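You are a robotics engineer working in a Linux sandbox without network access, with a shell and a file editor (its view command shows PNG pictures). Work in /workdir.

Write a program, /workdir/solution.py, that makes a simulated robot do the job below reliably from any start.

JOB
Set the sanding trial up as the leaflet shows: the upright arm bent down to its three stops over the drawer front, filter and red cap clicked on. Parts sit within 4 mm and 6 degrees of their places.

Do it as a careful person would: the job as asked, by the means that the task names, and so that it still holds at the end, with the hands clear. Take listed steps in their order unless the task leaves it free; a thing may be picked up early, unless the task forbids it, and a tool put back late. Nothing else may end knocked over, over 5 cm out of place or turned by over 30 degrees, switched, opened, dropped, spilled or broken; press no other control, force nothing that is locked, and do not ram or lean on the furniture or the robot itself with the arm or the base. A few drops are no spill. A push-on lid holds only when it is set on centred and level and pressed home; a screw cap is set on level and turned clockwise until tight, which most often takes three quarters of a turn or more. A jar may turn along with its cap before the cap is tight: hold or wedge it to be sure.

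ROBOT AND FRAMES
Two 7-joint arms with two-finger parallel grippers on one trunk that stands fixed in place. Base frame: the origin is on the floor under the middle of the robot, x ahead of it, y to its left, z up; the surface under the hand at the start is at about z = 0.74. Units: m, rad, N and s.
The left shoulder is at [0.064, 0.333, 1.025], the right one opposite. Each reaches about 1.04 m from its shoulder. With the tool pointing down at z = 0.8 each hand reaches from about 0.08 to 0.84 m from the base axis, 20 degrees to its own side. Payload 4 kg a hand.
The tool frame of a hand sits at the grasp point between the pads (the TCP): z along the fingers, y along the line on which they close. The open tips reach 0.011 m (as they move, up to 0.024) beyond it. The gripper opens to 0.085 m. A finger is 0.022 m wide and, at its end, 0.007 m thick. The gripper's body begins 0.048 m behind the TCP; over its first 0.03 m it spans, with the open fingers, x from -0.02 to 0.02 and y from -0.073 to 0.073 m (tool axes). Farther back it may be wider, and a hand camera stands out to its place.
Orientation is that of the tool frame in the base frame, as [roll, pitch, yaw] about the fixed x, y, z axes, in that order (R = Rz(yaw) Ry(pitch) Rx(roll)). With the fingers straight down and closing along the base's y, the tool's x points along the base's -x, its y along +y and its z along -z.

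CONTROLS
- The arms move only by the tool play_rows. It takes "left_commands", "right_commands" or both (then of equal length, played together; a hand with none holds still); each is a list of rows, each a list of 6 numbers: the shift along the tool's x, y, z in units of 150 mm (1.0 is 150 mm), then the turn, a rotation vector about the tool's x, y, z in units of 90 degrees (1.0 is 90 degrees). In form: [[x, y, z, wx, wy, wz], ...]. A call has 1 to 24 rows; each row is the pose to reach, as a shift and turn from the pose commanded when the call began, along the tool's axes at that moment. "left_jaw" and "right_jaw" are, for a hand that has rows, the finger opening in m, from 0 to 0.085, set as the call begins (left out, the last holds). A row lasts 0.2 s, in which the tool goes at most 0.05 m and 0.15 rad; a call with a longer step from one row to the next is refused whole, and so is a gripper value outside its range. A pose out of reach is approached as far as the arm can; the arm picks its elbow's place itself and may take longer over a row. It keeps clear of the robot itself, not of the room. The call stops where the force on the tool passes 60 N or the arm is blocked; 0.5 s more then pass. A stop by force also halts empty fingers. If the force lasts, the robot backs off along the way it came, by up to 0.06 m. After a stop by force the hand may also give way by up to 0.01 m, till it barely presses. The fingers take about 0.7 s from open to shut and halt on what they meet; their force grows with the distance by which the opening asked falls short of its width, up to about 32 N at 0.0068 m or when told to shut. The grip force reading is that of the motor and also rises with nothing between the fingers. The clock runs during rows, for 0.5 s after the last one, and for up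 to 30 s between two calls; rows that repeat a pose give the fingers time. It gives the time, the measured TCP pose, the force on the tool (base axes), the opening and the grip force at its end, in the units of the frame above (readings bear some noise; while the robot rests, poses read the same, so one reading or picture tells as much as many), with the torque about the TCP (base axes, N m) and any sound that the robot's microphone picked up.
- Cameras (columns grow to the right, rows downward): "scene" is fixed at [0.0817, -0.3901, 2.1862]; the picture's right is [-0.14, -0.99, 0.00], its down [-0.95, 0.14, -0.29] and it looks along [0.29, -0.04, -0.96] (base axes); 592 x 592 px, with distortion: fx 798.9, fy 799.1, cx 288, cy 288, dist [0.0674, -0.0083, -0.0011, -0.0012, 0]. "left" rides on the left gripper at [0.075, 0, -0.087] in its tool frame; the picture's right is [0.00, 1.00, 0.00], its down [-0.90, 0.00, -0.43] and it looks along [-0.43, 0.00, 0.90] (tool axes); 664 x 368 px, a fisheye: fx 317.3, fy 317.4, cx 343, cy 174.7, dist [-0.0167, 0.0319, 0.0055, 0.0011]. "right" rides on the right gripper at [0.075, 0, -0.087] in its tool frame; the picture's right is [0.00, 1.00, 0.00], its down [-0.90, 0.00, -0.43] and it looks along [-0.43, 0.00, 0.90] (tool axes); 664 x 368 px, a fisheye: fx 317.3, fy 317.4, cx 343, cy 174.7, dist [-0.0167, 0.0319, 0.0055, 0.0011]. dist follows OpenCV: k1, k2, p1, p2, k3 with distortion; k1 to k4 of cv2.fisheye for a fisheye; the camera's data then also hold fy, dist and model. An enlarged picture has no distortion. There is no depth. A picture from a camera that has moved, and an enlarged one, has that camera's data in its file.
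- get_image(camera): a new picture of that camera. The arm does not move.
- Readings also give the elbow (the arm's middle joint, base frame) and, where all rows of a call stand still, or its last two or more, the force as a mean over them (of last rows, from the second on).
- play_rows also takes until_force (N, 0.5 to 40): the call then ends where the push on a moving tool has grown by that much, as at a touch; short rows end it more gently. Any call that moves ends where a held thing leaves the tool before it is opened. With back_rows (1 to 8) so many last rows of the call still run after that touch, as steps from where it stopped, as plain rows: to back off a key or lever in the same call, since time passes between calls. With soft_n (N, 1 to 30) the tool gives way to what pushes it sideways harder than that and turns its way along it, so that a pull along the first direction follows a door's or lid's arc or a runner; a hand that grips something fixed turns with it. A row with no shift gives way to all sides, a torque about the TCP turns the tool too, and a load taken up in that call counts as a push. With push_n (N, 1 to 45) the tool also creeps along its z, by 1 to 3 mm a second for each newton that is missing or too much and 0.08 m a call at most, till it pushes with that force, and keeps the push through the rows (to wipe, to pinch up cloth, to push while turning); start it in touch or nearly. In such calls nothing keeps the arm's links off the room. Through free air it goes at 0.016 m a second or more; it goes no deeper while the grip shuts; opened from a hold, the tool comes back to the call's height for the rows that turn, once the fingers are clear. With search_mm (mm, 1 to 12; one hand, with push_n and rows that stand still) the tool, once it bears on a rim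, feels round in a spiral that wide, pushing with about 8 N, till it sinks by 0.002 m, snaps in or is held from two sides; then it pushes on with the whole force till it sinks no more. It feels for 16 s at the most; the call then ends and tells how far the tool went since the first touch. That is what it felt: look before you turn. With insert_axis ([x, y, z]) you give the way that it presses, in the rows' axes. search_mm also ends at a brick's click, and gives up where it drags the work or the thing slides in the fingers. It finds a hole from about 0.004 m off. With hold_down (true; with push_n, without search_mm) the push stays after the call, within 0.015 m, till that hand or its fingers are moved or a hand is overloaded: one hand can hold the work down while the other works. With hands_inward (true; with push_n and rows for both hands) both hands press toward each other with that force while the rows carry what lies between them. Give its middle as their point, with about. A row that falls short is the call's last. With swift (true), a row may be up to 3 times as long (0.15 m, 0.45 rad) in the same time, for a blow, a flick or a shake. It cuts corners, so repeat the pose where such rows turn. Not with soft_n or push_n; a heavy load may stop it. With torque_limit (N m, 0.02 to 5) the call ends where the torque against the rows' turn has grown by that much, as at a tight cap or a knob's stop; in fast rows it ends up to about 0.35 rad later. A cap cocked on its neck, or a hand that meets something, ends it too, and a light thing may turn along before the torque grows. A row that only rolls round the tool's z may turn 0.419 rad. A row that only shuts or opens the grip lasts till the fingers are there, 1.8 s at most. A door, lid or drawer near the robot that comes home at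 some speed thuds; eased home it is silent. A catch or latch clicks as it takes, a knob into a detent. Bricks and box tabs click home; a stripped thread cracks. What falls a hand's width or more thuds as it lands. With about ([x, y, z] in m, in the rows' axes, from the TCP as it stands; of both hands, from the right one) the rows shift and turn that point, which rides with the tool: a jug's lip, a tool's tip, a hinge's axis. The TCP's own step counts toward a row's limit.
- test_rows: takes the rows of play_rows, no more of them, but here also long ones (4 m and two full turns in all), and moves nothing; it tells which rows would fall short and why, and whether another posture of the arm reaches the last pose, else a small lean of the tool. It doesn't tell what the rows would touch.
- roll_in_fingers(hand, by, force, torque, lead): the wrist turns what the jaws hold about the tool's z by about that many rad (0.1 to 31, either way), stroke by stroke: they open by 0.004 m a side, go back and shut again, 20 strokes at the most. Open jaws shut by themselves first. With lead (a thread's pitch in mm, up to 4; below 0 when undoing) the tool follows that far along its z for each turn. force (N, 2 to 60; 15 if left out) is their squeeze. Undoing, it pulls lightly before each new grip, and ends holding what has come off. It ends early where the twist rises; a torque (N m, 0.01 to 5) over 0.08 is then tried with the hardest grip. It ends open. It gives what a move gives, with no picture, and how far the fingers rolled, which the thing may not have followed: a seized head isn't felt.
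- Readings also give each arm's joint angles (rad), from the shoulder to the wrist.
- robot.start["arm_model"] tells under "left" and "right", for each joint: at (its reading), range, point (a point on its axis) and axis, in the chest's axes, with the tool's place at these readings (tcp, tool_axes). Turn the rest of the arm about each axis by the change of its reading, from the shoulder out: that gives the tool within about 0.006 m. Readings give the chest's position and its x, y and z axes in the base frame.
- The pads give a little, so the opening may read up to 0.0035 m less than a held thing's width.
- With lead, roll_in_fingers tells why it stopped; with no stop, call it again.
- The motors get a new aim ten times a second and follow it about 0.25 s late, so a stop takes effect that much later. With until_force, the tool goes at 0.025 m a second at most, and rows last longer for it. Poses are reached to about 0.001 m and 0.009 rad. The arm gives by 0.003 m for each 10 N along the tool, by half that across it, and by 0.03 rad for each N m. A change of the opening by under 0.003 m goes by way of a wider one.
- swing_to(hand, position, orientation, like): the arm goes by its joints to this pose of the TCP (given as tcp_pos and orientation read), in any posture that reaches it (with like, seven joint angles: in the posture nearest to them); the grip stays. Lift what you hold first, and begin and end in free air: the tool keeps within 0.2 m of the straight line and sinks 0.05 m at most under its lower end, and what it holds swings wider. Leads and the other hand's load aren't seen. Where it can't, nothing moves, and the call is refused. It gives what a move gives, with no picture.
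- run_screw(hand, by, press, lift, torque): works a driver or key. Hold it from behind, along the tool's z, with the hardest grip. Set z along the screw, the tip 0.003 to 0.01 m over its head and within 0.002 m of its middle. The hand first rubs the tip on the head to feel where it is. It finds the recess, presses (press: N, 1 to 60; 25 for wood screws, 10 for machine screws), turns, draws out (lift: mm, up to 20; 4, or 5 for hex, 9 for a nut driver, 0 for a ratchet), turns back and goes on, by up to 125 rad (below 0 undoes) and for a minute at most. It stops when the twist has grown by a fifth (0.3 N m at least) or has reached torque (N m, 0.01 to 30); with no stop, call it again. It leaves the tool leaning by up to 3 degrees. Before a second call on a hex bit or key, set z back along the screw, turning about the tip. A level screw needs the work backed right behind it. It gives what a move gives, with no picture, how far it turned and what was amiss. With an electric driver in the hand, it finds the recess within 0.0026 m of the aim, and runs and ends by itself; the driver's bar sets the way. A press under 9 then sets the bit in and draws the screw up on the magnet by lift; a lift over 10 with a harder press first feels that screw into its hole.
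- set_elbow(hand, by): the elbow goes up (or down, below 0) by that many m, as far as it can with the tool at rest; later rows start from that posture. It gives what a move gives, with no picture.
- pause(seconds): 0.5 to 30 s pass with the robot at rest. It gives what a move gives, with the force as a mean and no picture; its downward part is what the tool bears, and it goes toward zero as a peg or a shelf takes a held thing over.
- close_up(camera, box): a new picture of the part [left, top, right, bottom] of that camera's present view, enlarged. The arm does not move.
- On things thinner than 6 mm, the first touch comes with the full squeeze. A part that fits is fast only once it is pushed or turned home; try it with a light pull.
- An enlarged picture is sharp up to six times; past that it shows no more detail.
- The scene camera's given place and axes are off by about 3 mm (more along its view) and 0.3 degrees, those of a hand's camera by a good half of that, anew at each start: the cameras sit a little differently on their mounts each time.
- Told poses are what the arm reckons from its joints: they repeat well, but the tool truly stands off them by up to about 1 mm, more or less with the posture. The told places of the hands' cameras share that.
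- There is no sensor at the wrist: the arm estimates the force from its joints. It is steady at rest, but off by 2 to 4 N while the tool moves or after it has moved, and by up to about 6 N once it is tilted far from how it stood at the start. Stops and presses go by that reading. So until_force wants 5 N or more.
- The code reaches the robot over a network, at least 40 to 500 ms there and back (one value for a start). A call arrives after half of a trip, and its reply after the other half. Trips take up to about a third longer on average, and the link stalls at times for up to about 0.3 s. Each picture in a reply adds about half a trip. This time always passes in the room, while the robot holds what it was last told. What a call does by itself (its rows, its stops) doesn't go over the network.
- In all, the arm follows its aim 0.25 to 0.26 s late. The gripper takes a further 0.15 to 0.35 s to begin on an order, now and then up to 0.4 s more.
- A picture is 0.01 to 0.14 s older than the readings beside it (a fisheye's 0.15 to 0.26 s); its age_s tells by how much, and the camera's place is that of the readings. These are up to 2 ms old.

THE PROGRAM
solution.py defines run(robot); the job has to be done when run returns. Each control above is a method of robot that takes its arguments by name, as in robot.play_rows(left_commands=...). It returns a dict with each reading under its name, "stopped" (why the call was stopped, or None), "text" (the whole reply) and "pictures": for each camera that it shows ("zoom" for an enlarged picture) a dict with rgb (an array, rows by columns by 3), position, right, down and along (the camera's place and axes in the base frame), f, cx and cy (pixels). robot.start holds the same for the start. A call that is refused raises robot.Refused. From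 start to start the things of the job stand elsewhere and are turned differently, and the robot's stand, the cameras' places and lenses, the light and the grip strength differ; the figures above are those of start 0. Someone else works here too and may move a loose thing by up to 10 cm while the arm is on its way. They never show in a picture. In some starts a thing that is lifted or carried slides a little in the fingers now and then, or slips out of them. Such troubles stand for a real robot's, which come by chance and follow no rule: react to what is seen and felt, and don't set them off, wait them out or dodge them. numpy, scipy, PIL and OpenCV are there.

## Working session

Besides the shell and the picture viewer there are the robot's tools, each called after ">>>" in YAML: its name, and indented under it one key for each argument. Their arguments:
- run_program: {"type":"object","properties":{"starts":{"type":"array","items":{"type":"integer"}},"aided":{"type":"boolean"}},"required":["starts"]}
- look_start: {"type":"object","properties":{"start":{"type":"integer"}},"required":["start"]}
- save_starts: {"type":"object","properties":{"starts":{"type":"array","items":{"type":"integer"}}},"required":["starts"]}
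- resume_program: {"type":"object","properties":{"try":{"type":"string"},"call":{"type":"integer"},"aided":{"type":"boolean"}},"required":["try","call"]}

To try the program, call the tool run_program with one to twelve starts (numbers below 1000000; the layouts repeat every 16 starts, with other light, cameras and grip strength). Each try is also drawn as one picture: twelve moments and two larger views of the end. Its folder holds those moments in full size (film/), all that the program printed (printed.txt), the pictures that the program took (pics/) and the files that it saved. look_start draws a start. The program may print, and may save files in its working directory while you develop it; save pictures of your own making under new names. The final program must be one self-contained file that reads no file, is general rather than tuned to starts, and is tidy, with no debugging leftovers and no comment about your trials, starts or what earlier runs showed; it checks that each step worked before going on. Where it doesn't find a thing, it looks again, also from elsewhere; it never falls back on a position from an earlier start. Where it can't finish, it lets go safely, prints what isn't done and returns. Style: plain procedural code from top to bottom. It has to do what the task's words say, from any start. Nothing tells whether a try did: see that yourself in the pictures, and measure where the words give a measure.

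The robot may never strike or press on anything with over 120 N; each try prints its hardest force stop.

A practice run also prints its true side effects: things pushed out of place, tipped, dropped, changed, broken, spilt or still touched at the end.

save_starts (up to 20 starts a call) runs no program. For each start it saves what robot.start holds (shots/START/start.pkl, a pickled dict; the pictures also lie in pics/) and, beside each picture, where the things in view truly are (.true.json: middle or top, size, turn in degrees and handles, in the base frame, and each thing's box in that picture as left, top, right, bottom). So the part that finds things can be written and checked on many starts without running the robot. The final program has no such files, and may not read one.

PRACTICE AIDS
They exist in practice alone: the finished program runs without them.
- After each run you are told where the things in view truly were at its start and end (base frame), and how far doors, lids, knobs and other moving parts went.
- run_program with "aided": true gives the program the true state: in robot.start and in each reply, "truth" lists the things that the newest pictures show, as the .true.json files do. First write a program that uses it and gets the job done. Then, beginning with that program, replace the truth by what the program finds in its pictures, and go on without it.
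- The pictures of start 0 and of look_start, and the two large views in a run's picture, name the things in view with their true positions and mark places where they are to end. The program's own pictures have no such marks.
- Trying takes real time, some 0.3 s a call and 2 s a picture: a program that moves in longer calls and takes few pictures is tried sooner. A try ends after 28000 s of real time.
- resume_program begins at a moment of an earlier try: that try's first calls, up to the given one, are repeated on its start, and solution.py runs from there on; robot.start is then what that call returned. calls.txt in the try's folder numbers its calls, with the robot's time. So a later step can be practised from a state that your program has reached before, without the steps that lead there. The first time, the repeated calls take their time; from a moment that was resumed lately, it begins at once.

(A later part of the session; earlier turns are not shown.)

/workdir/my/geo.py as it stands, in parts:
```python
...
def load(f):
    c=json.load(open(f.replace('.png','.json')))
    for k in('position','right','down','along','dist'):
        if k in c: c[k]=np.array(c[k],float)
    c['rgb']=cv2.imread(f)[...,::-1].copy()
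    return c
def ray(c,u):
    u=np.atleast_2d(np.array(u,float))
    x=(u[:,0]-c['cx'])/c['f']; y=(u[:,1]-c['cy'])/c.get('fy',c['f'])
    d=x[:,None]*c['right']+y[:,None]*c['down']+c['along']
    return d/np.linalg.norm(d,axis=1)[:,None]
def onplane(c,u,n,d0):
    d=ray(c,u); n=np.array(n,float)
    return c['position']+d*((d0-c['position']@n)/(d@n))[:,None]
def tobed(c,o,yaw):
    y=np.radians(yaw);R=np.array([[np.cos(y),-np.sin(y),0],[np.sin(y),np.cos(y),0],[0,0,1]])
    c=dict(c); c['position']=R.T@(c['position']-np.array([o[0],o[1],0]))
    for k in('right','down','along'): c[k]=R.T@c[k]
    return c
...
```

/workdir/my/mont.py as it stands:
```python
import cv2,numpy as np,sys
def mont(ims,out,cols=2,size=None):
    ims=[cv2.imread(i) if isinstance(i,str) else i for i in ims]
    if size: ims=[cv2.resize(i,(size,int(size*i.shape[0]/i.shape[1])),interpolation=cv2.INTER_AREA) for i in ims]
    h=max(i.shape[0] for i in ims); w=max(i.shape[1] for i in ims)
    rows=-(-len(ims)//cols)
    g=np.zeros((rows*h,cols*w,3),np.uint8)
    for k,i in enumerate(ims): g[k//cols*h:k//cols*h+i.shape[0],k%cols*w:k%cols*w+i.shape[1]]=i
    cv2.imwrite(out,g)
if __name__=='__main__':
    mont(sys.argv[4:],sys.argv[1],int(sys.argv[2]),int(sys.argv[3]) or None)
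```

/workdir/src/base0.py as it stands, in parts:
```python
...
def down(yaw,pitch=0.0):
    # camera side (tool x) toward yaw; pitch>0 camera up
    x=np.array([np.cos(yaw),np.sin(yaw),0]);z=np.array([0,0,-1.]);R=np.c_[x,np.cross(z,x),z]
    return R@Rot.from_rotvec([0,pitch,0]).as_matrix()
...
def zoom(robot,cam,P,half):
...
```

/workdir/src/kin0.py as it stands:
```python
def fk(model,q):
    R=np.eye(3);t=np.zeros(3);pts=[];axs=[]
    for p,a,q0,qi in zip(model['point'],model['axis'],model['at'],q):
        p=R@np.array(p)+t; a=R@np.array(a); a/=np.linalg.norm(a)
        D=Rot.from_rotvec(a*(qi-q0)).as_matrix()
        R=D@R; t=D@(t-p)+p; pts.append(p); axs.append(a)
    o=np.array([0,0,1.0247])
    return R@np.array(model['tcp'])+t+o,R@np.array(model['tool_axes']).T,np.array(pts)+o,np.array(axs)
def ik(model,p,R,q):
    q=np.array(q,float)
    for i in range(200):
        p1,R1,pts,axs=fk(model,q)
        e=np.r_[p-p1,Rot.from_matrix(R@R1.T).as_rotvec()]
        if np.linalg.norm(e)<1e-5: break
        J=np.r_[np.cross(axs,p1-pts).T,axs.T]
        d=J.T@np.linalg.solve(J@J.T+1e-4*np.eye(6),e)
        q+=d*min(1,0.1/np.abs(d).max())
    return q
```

View /workdir/my/a.png

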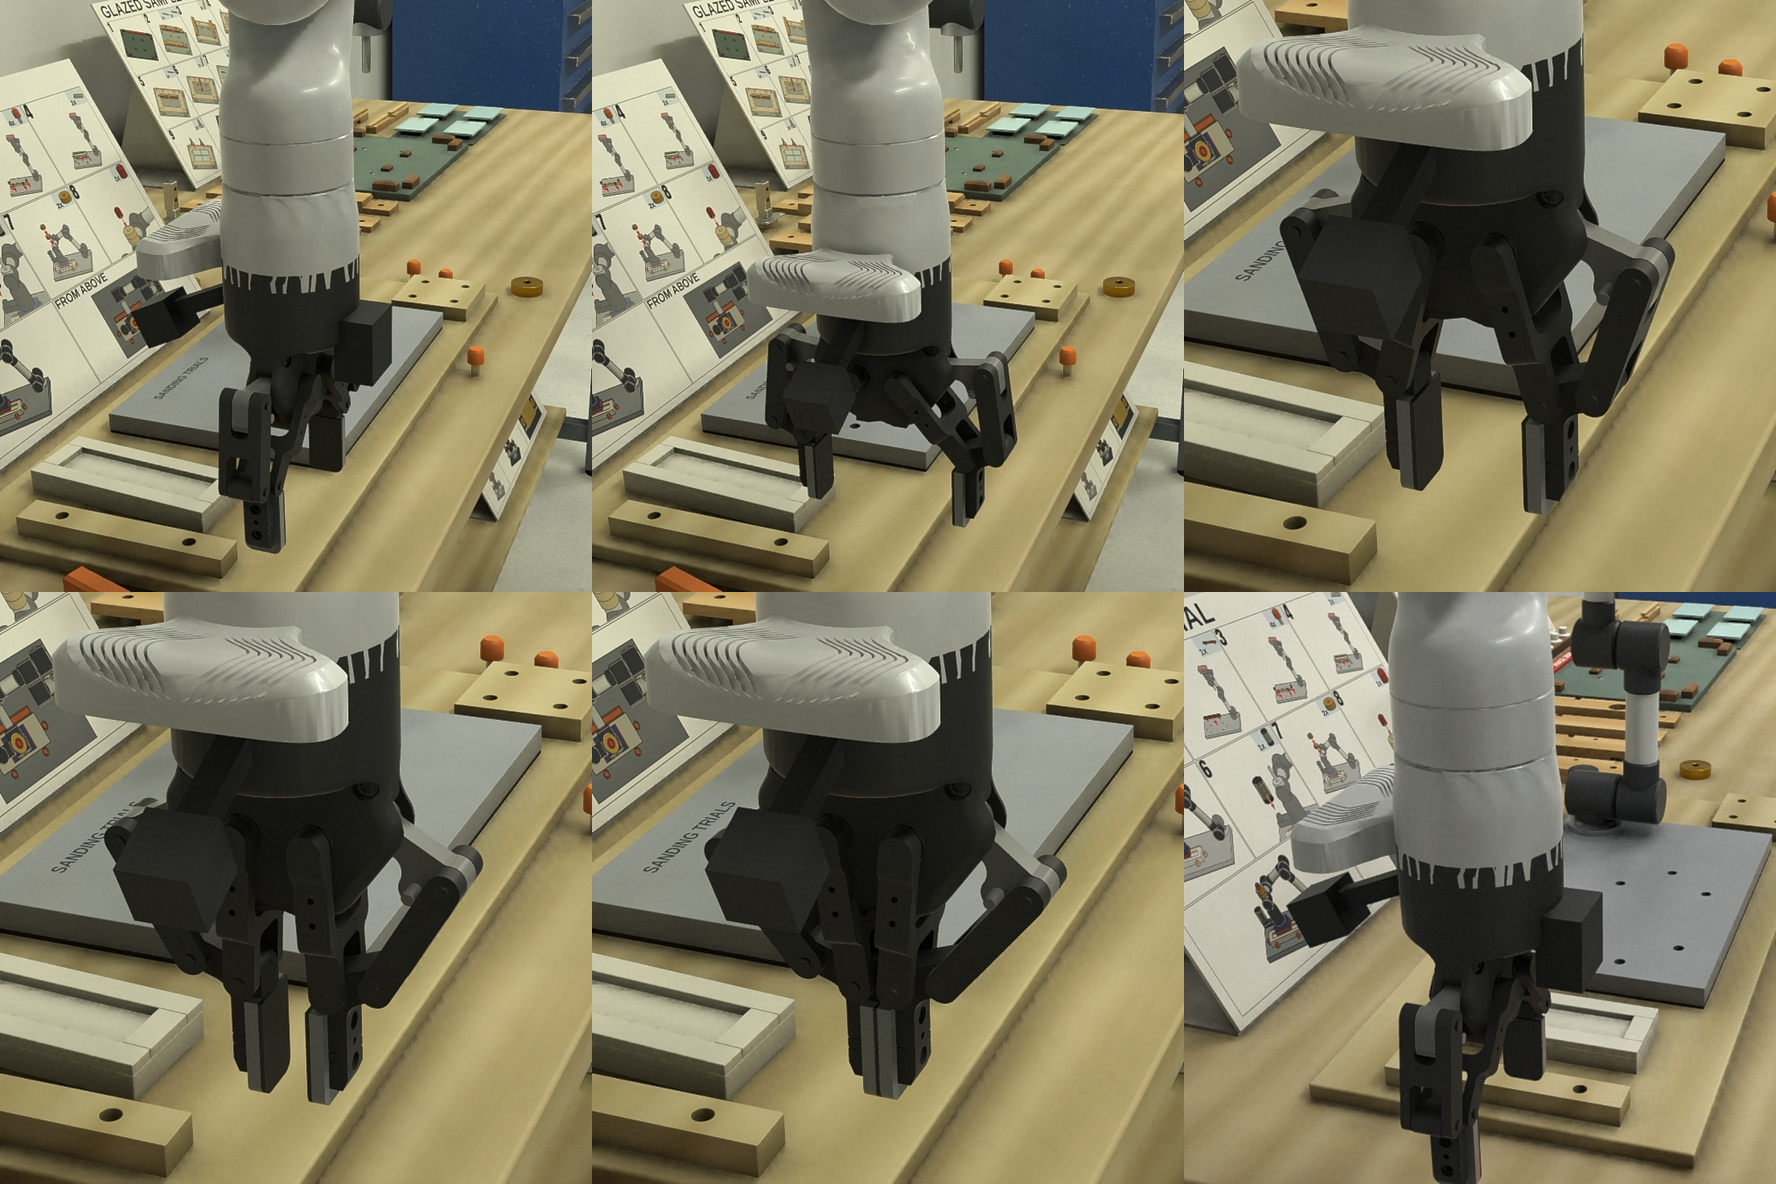

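```bash
cd /workdir; cat > my/t2.py <<'E'
from geo import *
from base0 import down
import glob,pickle
np.set_printoptions(precision=4,suppress=True)
fs=sorted(glob.glob('runs/006_start10/pics/*zoom.png'))+sorted(glob.glob('runs/006_start4/pics/*zoom.png'))
def tool(c,u,yaw,axis,val):
    R=down(yaw);p=np.array([.38,.4,.85]); n=R[:,axis]
    return (onplane(c,u,n,n@p+val)-p)@R
c=load(fs[0]); 
for n,u,y in[('cam tip',(1289-1184,906-592),-.012),('cam low',(1309-1184,947-592),-.012),('cam top',(1335-1184,872-592),-.012),('cam in',(1356-1184,917-592),-.012),('box a',(1603-1184,895-592),0.012),('box b',(1601-1184,960-592),0.012),('box c',(1582-1184,993-592),-0.012),('box d',(1583-1184,918-592),-0.012),('vis',(1292-1184,835-592),-.04),('vis',(1294-1184,870-592),-.04),('body l',(1400-1184,900-592),0),('body r',(1563-1184,860-592),0),('wr l',(1390-1184,680-592),0),('wr r',(1553-1184,680-592),0)]:
    print(n,tool(c,u,0,1,y))
c=load(fs[8])
for n,u,x in[('knuckle',(482,860-592),0.0),('knuckle',(482,860-592),0.012),('link low',(383,1005-592),0.012),('tip in',(308,1095-592),0.011),('tip out',(352,1092-592),0.0),('pad top',(308,1010-592),0.011),('vis l',(55,680-592),0.07),('vis r',(347,690-592),0.07),('cam l',(117,870-592),0.1),('cam r',(208,880-592),0.1)]:
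    print(n,tool(c,u,np.pi/2,0,x))
s=pickle.load(open('shots/1/start.pkl','rb'))
from scipy.spatial.transform import Rotation as Rot
exec(open('src/kin0.py').read())
for i in(0,1,5,9):
  s=pickle.load(open(f'shots/{i}/start.pkl','rb'))
  for h in('left','right'):
    p,R,pts,axs=fk(s['arm_model'][h],np.zeros(7))
    if i<2: print(h,p,R.round(3).tolist(),'\n',np.c_[pts,axs.round(3)])
    else: print(h,p,pts[3],s['chest position'])
E
python3 my/t2.py
```

```text
cam tip [[ 0.0928 -0.012  -0.1035]]
cam low [[ 0.0845 -0.012  -0.0826]]
cam top [[ 0.0662 -0.012  -0.1247]]
cam in [[ 0.0575 -0.012  -0.1026]]
box a [[-0.0562  0.012  -0.1186]]
box b [[-0.0552  0.012  -0.0847]]
box c [[-0.0534 -0.012  -0.08  ]]
box d [[-0.0542 -0.012  -0.1181]]
vis [[ 0.0688 -0.04   -0.1543]]
vis [[ 0.0699 -0.04   -0.1375]]
body l [[ 0.0402  0.     -0.1083]]
body r [[-0.0413  0.     -0.1393]]
wr l [[ 0.0367  0.     -0.2151]]
wr r [[-0.0382  0.     -0.221 ]]
knuckle [[-0.     -0.0666 -0.0717]]
knuckle [[ 0.012  -0.0704 -0.0779]]
link low [[ 0.012  -0.0361 -0.0185]]
tip in [[ 0.011  -0.0075  0.0233]]
tip out [[-0.     -0.0195  0.0263]]
pad top [[ 0.011  -0.0083 -0.0106]]
vis l [[ 0.07    0.045  -0.1457]]
vis r [[ 0.07   -0.0486 -0.1545]]
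cam l [[ 0.1     0.0111 -0.1027]]
cam r [[ 0.1    -0.0177 -0.1043]]
left [0.0601 0.3287 2.0693] [[-1.0, -0.0, -0.0], [0.0, -1.0, 0.0], [-0.0, 0.0, 1.0]] 
 [[ 0.06    0.33    0.8963  0.      0.     -1.    ]
 [ 0.06    0.3354  1.0247  0.      1.      0.    ]
 [ 0.0601  0.3417  1.2351  0.     -0.      1.    ]
 [ 0.06    0.3354  1.4455  0.      1.     -0.    ]
 [ 0.0601  0.329   1.6539  0.      0.      1.    ]
 [ 0.0601  0.3289  1.7598  0.      1.     -0.    ]
 [ 0.0601  0.3287  1.9272 -0.      0.      1.    ]]
right [ 0.0602 -0.3287  2.0693] [[-1.0, 0.0, 0.0], [-0.0, -1.0, -0.0], [0.0, -0.0, 1.0]] 
 [[ 0.06   -0.33    0.8963  0.      0.      1.    ]
 [ 0.06   -0.3354  1.0247 -0.      1.      0.    ]
 [ 0.06   -0.3418  1.235  -0.      0.     -1.    ]
 [ 0.0601 -0.3354  1.4454 -0.      1.     -0.    ]
 [ 0.0601 -0.3291  1.6538 -0.      0.     -1.    ]
 [ 0.0601 -0.3288  1.7598 -0.      1.     -0.    ]
 [ 0.0601 -0.3287  1.9273 -0.      0.     -1.    ]]
left [0.06   0.3286 2.0693] [[-1.0, -0.0, 0.0], [0.0, -1.0, 0.0], [0.0, 0.0, 1.0]] 
 [[ 0.06    0.33    0.8963  0.      0.     -1.    ]
 [ 0.06    0.3354  1.0247  0.      1.      0.    ]
 [ 0.06    0.3418  1.2351 -0.     -0.      1.    ]
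 [ 0.06    0.3354  1.4454  0.      1.     -0.    ]
 [ 0.06    0.329   1.6539  0.      0.      1.    ]
 [ 0.06    0.3288  1.7598  0.      1.     -0.    ]
 [ 0.06    0.3286  1.9273  0.      0.      1.    ]]
right [ 0.0598 -0.3286  2.0693] [[-1.0, -0.0, -0.0], [0.0, -1.0, -0.0], [-0.0, -0.0, 1.0]] 
 [[ 0.06   -0.33    0.8963  0.      0.      1.    ]
 [ 0.06   -0.3354  1.0247  0.      1.      0.    ]
 [ 0.06   -0.3417  1.2351  0.     -0.     -1.    ]
 [ 0.0599 -0.3354  1.4454  0.      1.      0.    ]
 [ 0.0599 -0.329   1.6539  0.      0.     -1.    ]
 [ 0.0599 -0.3288  1.7598  0.      1.      0.    ]
 [ 0.0599 -0.3287  1.9272  0.      0.     -1.    ]]
left [0.06   0.3286 2.0693] [0.06   0.3354 1.4455] [-0.0001, 0.0001, 1.0248]
right [ 0.0597 -0.3286  2.0693] [ 0.0599 -0.3354  1.4454] [-0.0001, 0.0001, 1.0248]
left [0.0601 0.3288 2.0693] [0.06   0.3353 1.4454] [0.0, 0.0001, 1.0248]
right [ 0.0602 -0.3287  2.0694] [ 0.06   -0.3354  1.4455] [0.0, 0.0001, 1.0248]
```

```bash
cd /workdir
python3 my/mont.py my/a.png 4 440 $(for i in 0 1 2 3 4 5 6 7 8 9 10 11 12 13 14 15; do echo shots/$i/pics/000_right.png; done) $(for i in 2 4 9 15; do echo shots/$i/pics/000_left.png; done)
```

```text
(no output)
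```

View /workdir/my/a.png

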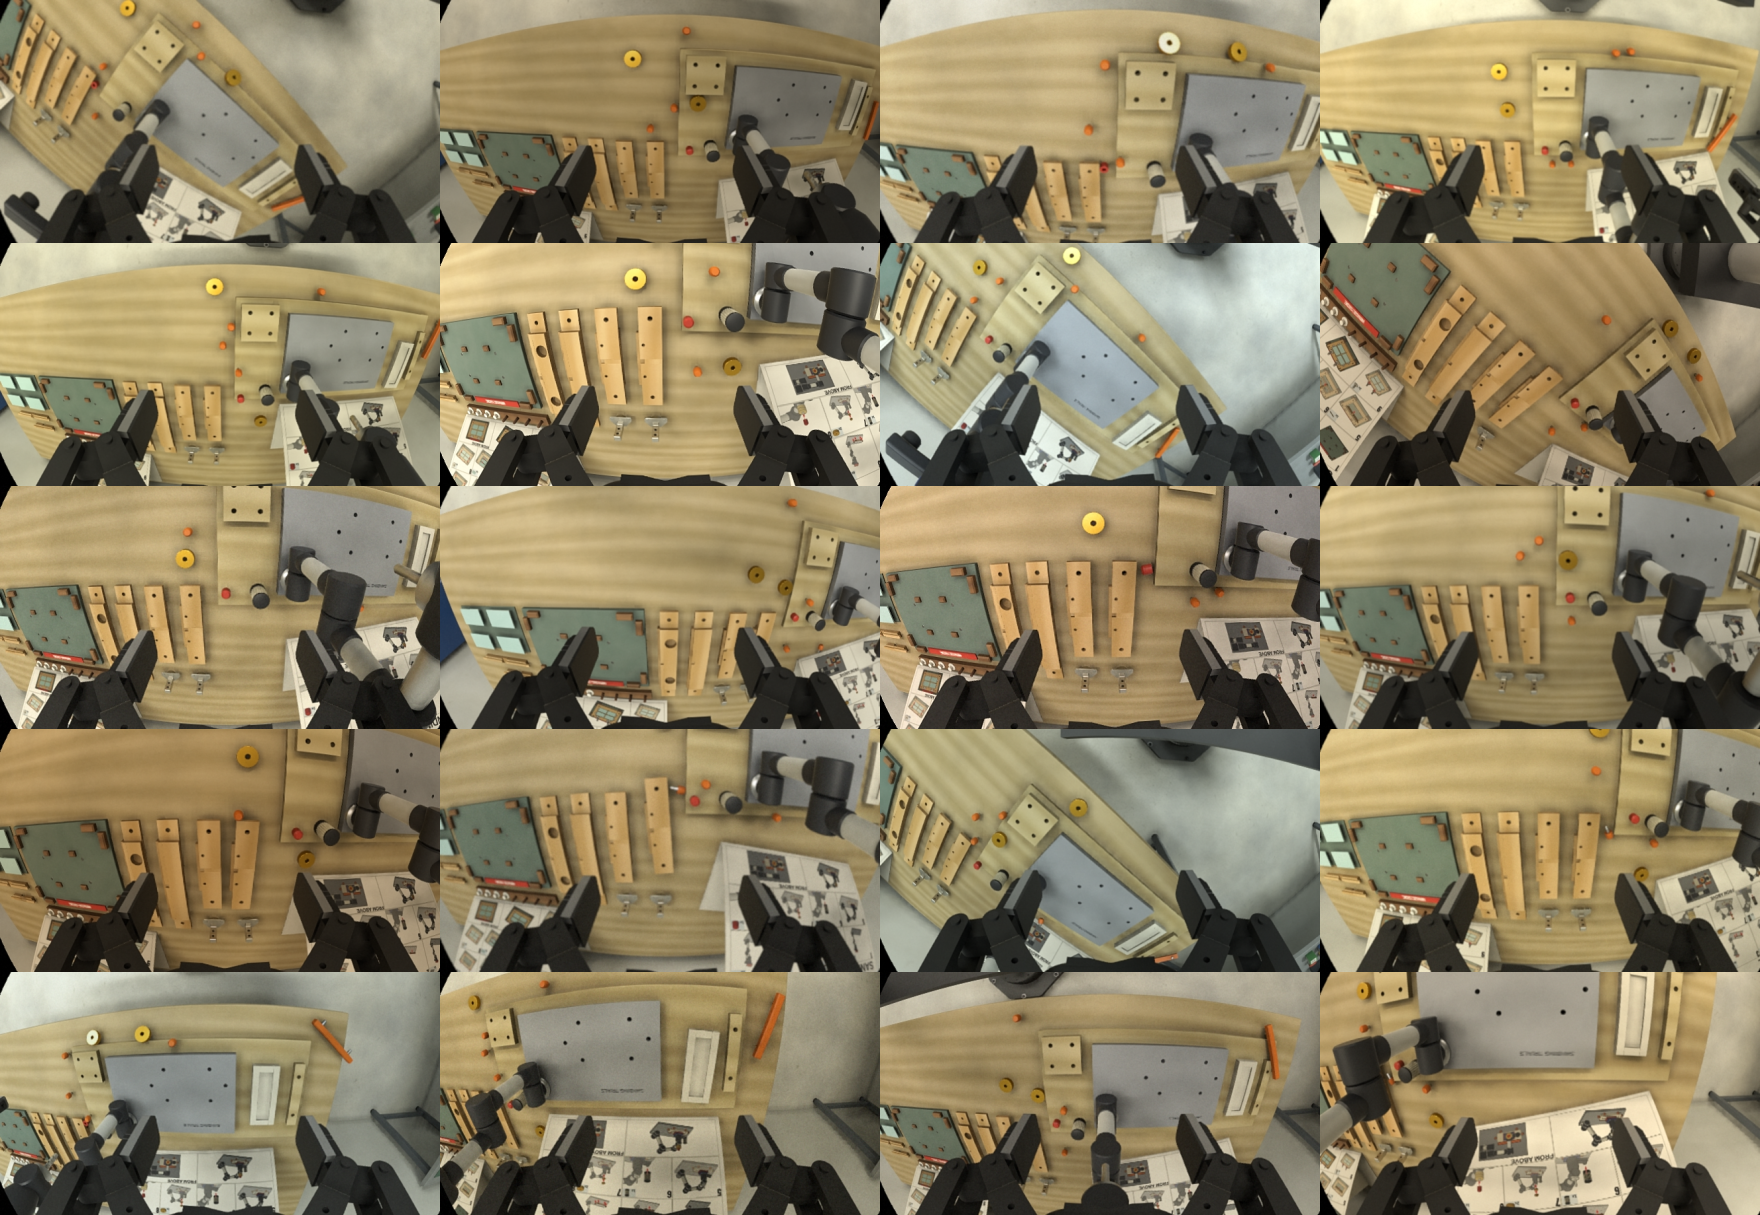

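```bash
cd /workdir; cat > my/t3.py <<'E'
from geo import *
np.set_printoptions(precision=3,suppress=True)
def C(i): return load(f'shots/{i}/pics/000_scene.png')
def tri(obs):
    A=0;b=0
    for i,u in obs:
        c=C(i); d=ray(c,u)[0]; M=np.eye(3)-np.outer(d,d); A=A+M; b=b+M@c['position']
    return np.linalg.solve(A,b)
print('ring',tri([(1,(898-592,545)),(8,(237,552)),(11,(777-592,1102-592)),(13,(1020-592,545))]))
print('plate corner R',tri([(1,(1115-592,414)),(8,(535,475)),(11,(1067-592,1112-592)),(0,(319,480))]))
print('plate corner L',tri([(1,(660-592,452)),(11,(633-592,889-592)),(2,(25,991-592))]))
print('head light',tri([(11,(610-592,1113-592)),(12,(172,518))]))
for z in(1.2,1.3,1.4): print(z,onplane(C(12),[(30,445),(230,520),(195,590)],[0,0,1],z))
print(onplane(C(7),[(675-592,855-592),(1075-592,1184-592),(935-592,0)],[0,0,1],.74))
c=tobed(C(7),(0.495,-0.467),-135); print('table',onplane(c,[(675-592,855-592),(1075-592,1184-592),(920-592,0),(1184-592,700-592)],[0,0,1],.74))
c=tobed(C(15),(0.48,0.02),-90); print('table',onplane(c,[(645-592,918-592),(778-592,606-592)],[0,0,1],.74))
c=tobed(C(11),(0.43,-0.03),-90); print('table',onplane(c,[(690-592,878-592),(866-592,605-592)],[0,0,1],.74))
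c=tobed(C(14),(0.53,-0.431),-135); print('leaflet',onplane(c,[(163,742-592),(373,754-592)],[0,0,1],.74),onplane(c,[(402,602-592)],[0,0,1],1.005))
print('holder',onplane(c,[(401,849-592),(443,891-592),(151,797-592),(164,878-592)],[0,0,1],.766))
print('rail',onplane(c,[(452,690-592),(479,785-592),(463,699-592),(467,776-592)],[0,0,1],.758))
c=tobed(C(12),(0.48,0.02),-90); print('leaflet',onplane(c,[(242,147),(445,219)],[0,0,1],.74),onplane(c,[(507,77)],[0,0,1],1.005))
E
python3 my/t3.py
```

```text
ring [-0.065  0.004  0.72 ]
plate corner R [ 0.156 -0.461  0.75 ]
plate corner L [0.153 0.487 0.693]
head light [ 0.013 -0.044  1.523]
1.2 [[ 0.022  0.192  1.2  ]
 [ 0.029 -0.058  1.2  ]
 [-0.054 -0.05   1.2  ]]
1.3 [[ 0.023  0.158  1.3  ]
 [ 0.03  -0.065  1.3  ]
 [-0.044 -0.058  1.3  ]]
1.4 [[ 0.024  0.124  1.4  ]
 [ 0.03  -0.072  1.4  ]
 [-0.035 -0.067  1.4  ]]
[[ 0.643 -0.034  0.74 ]
 [ 0.021 -0.676  0.74 ]
 [ 1.181 -0.585  0.74 ]]
table [[-0.411 -0.201  0.74 ]
 [ 0.483 -0.187  0.74 ]
 [-0.426  0.548  0.74 ]
 [ 0.144  0.684  0.74 ]]
table [[-0.42  -0.202  0.74 ]
 [-0.428  0.617  0.74 ]]
table [[-0.399 -0.208  0.74 ]
 [-0.405  0.596  0.74 ]]
leaflet [[-0.293  0.207  0.74 ]
 [ 0.13   0.168  0.74 ]] [[0.146 0.32  1.005]]
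holder [[ 0.169 -0.035  0.766]
 [ 0.244 -0.118  0.766]
 [-0.311  0.084  0.766]
 [-0.285 -0.077  0.766]]
rail [[0.295 0.292 0.758]
 [0.333 0.091 0.758]
 [0.315 0.272 0.758]
 [0.31  0.11  0.758]]
leaflet [[-0.203  0.201  0.74 ]
 [ 0.213  0.201  0.74 ]] [[0.217 0.354 1.005]]
```

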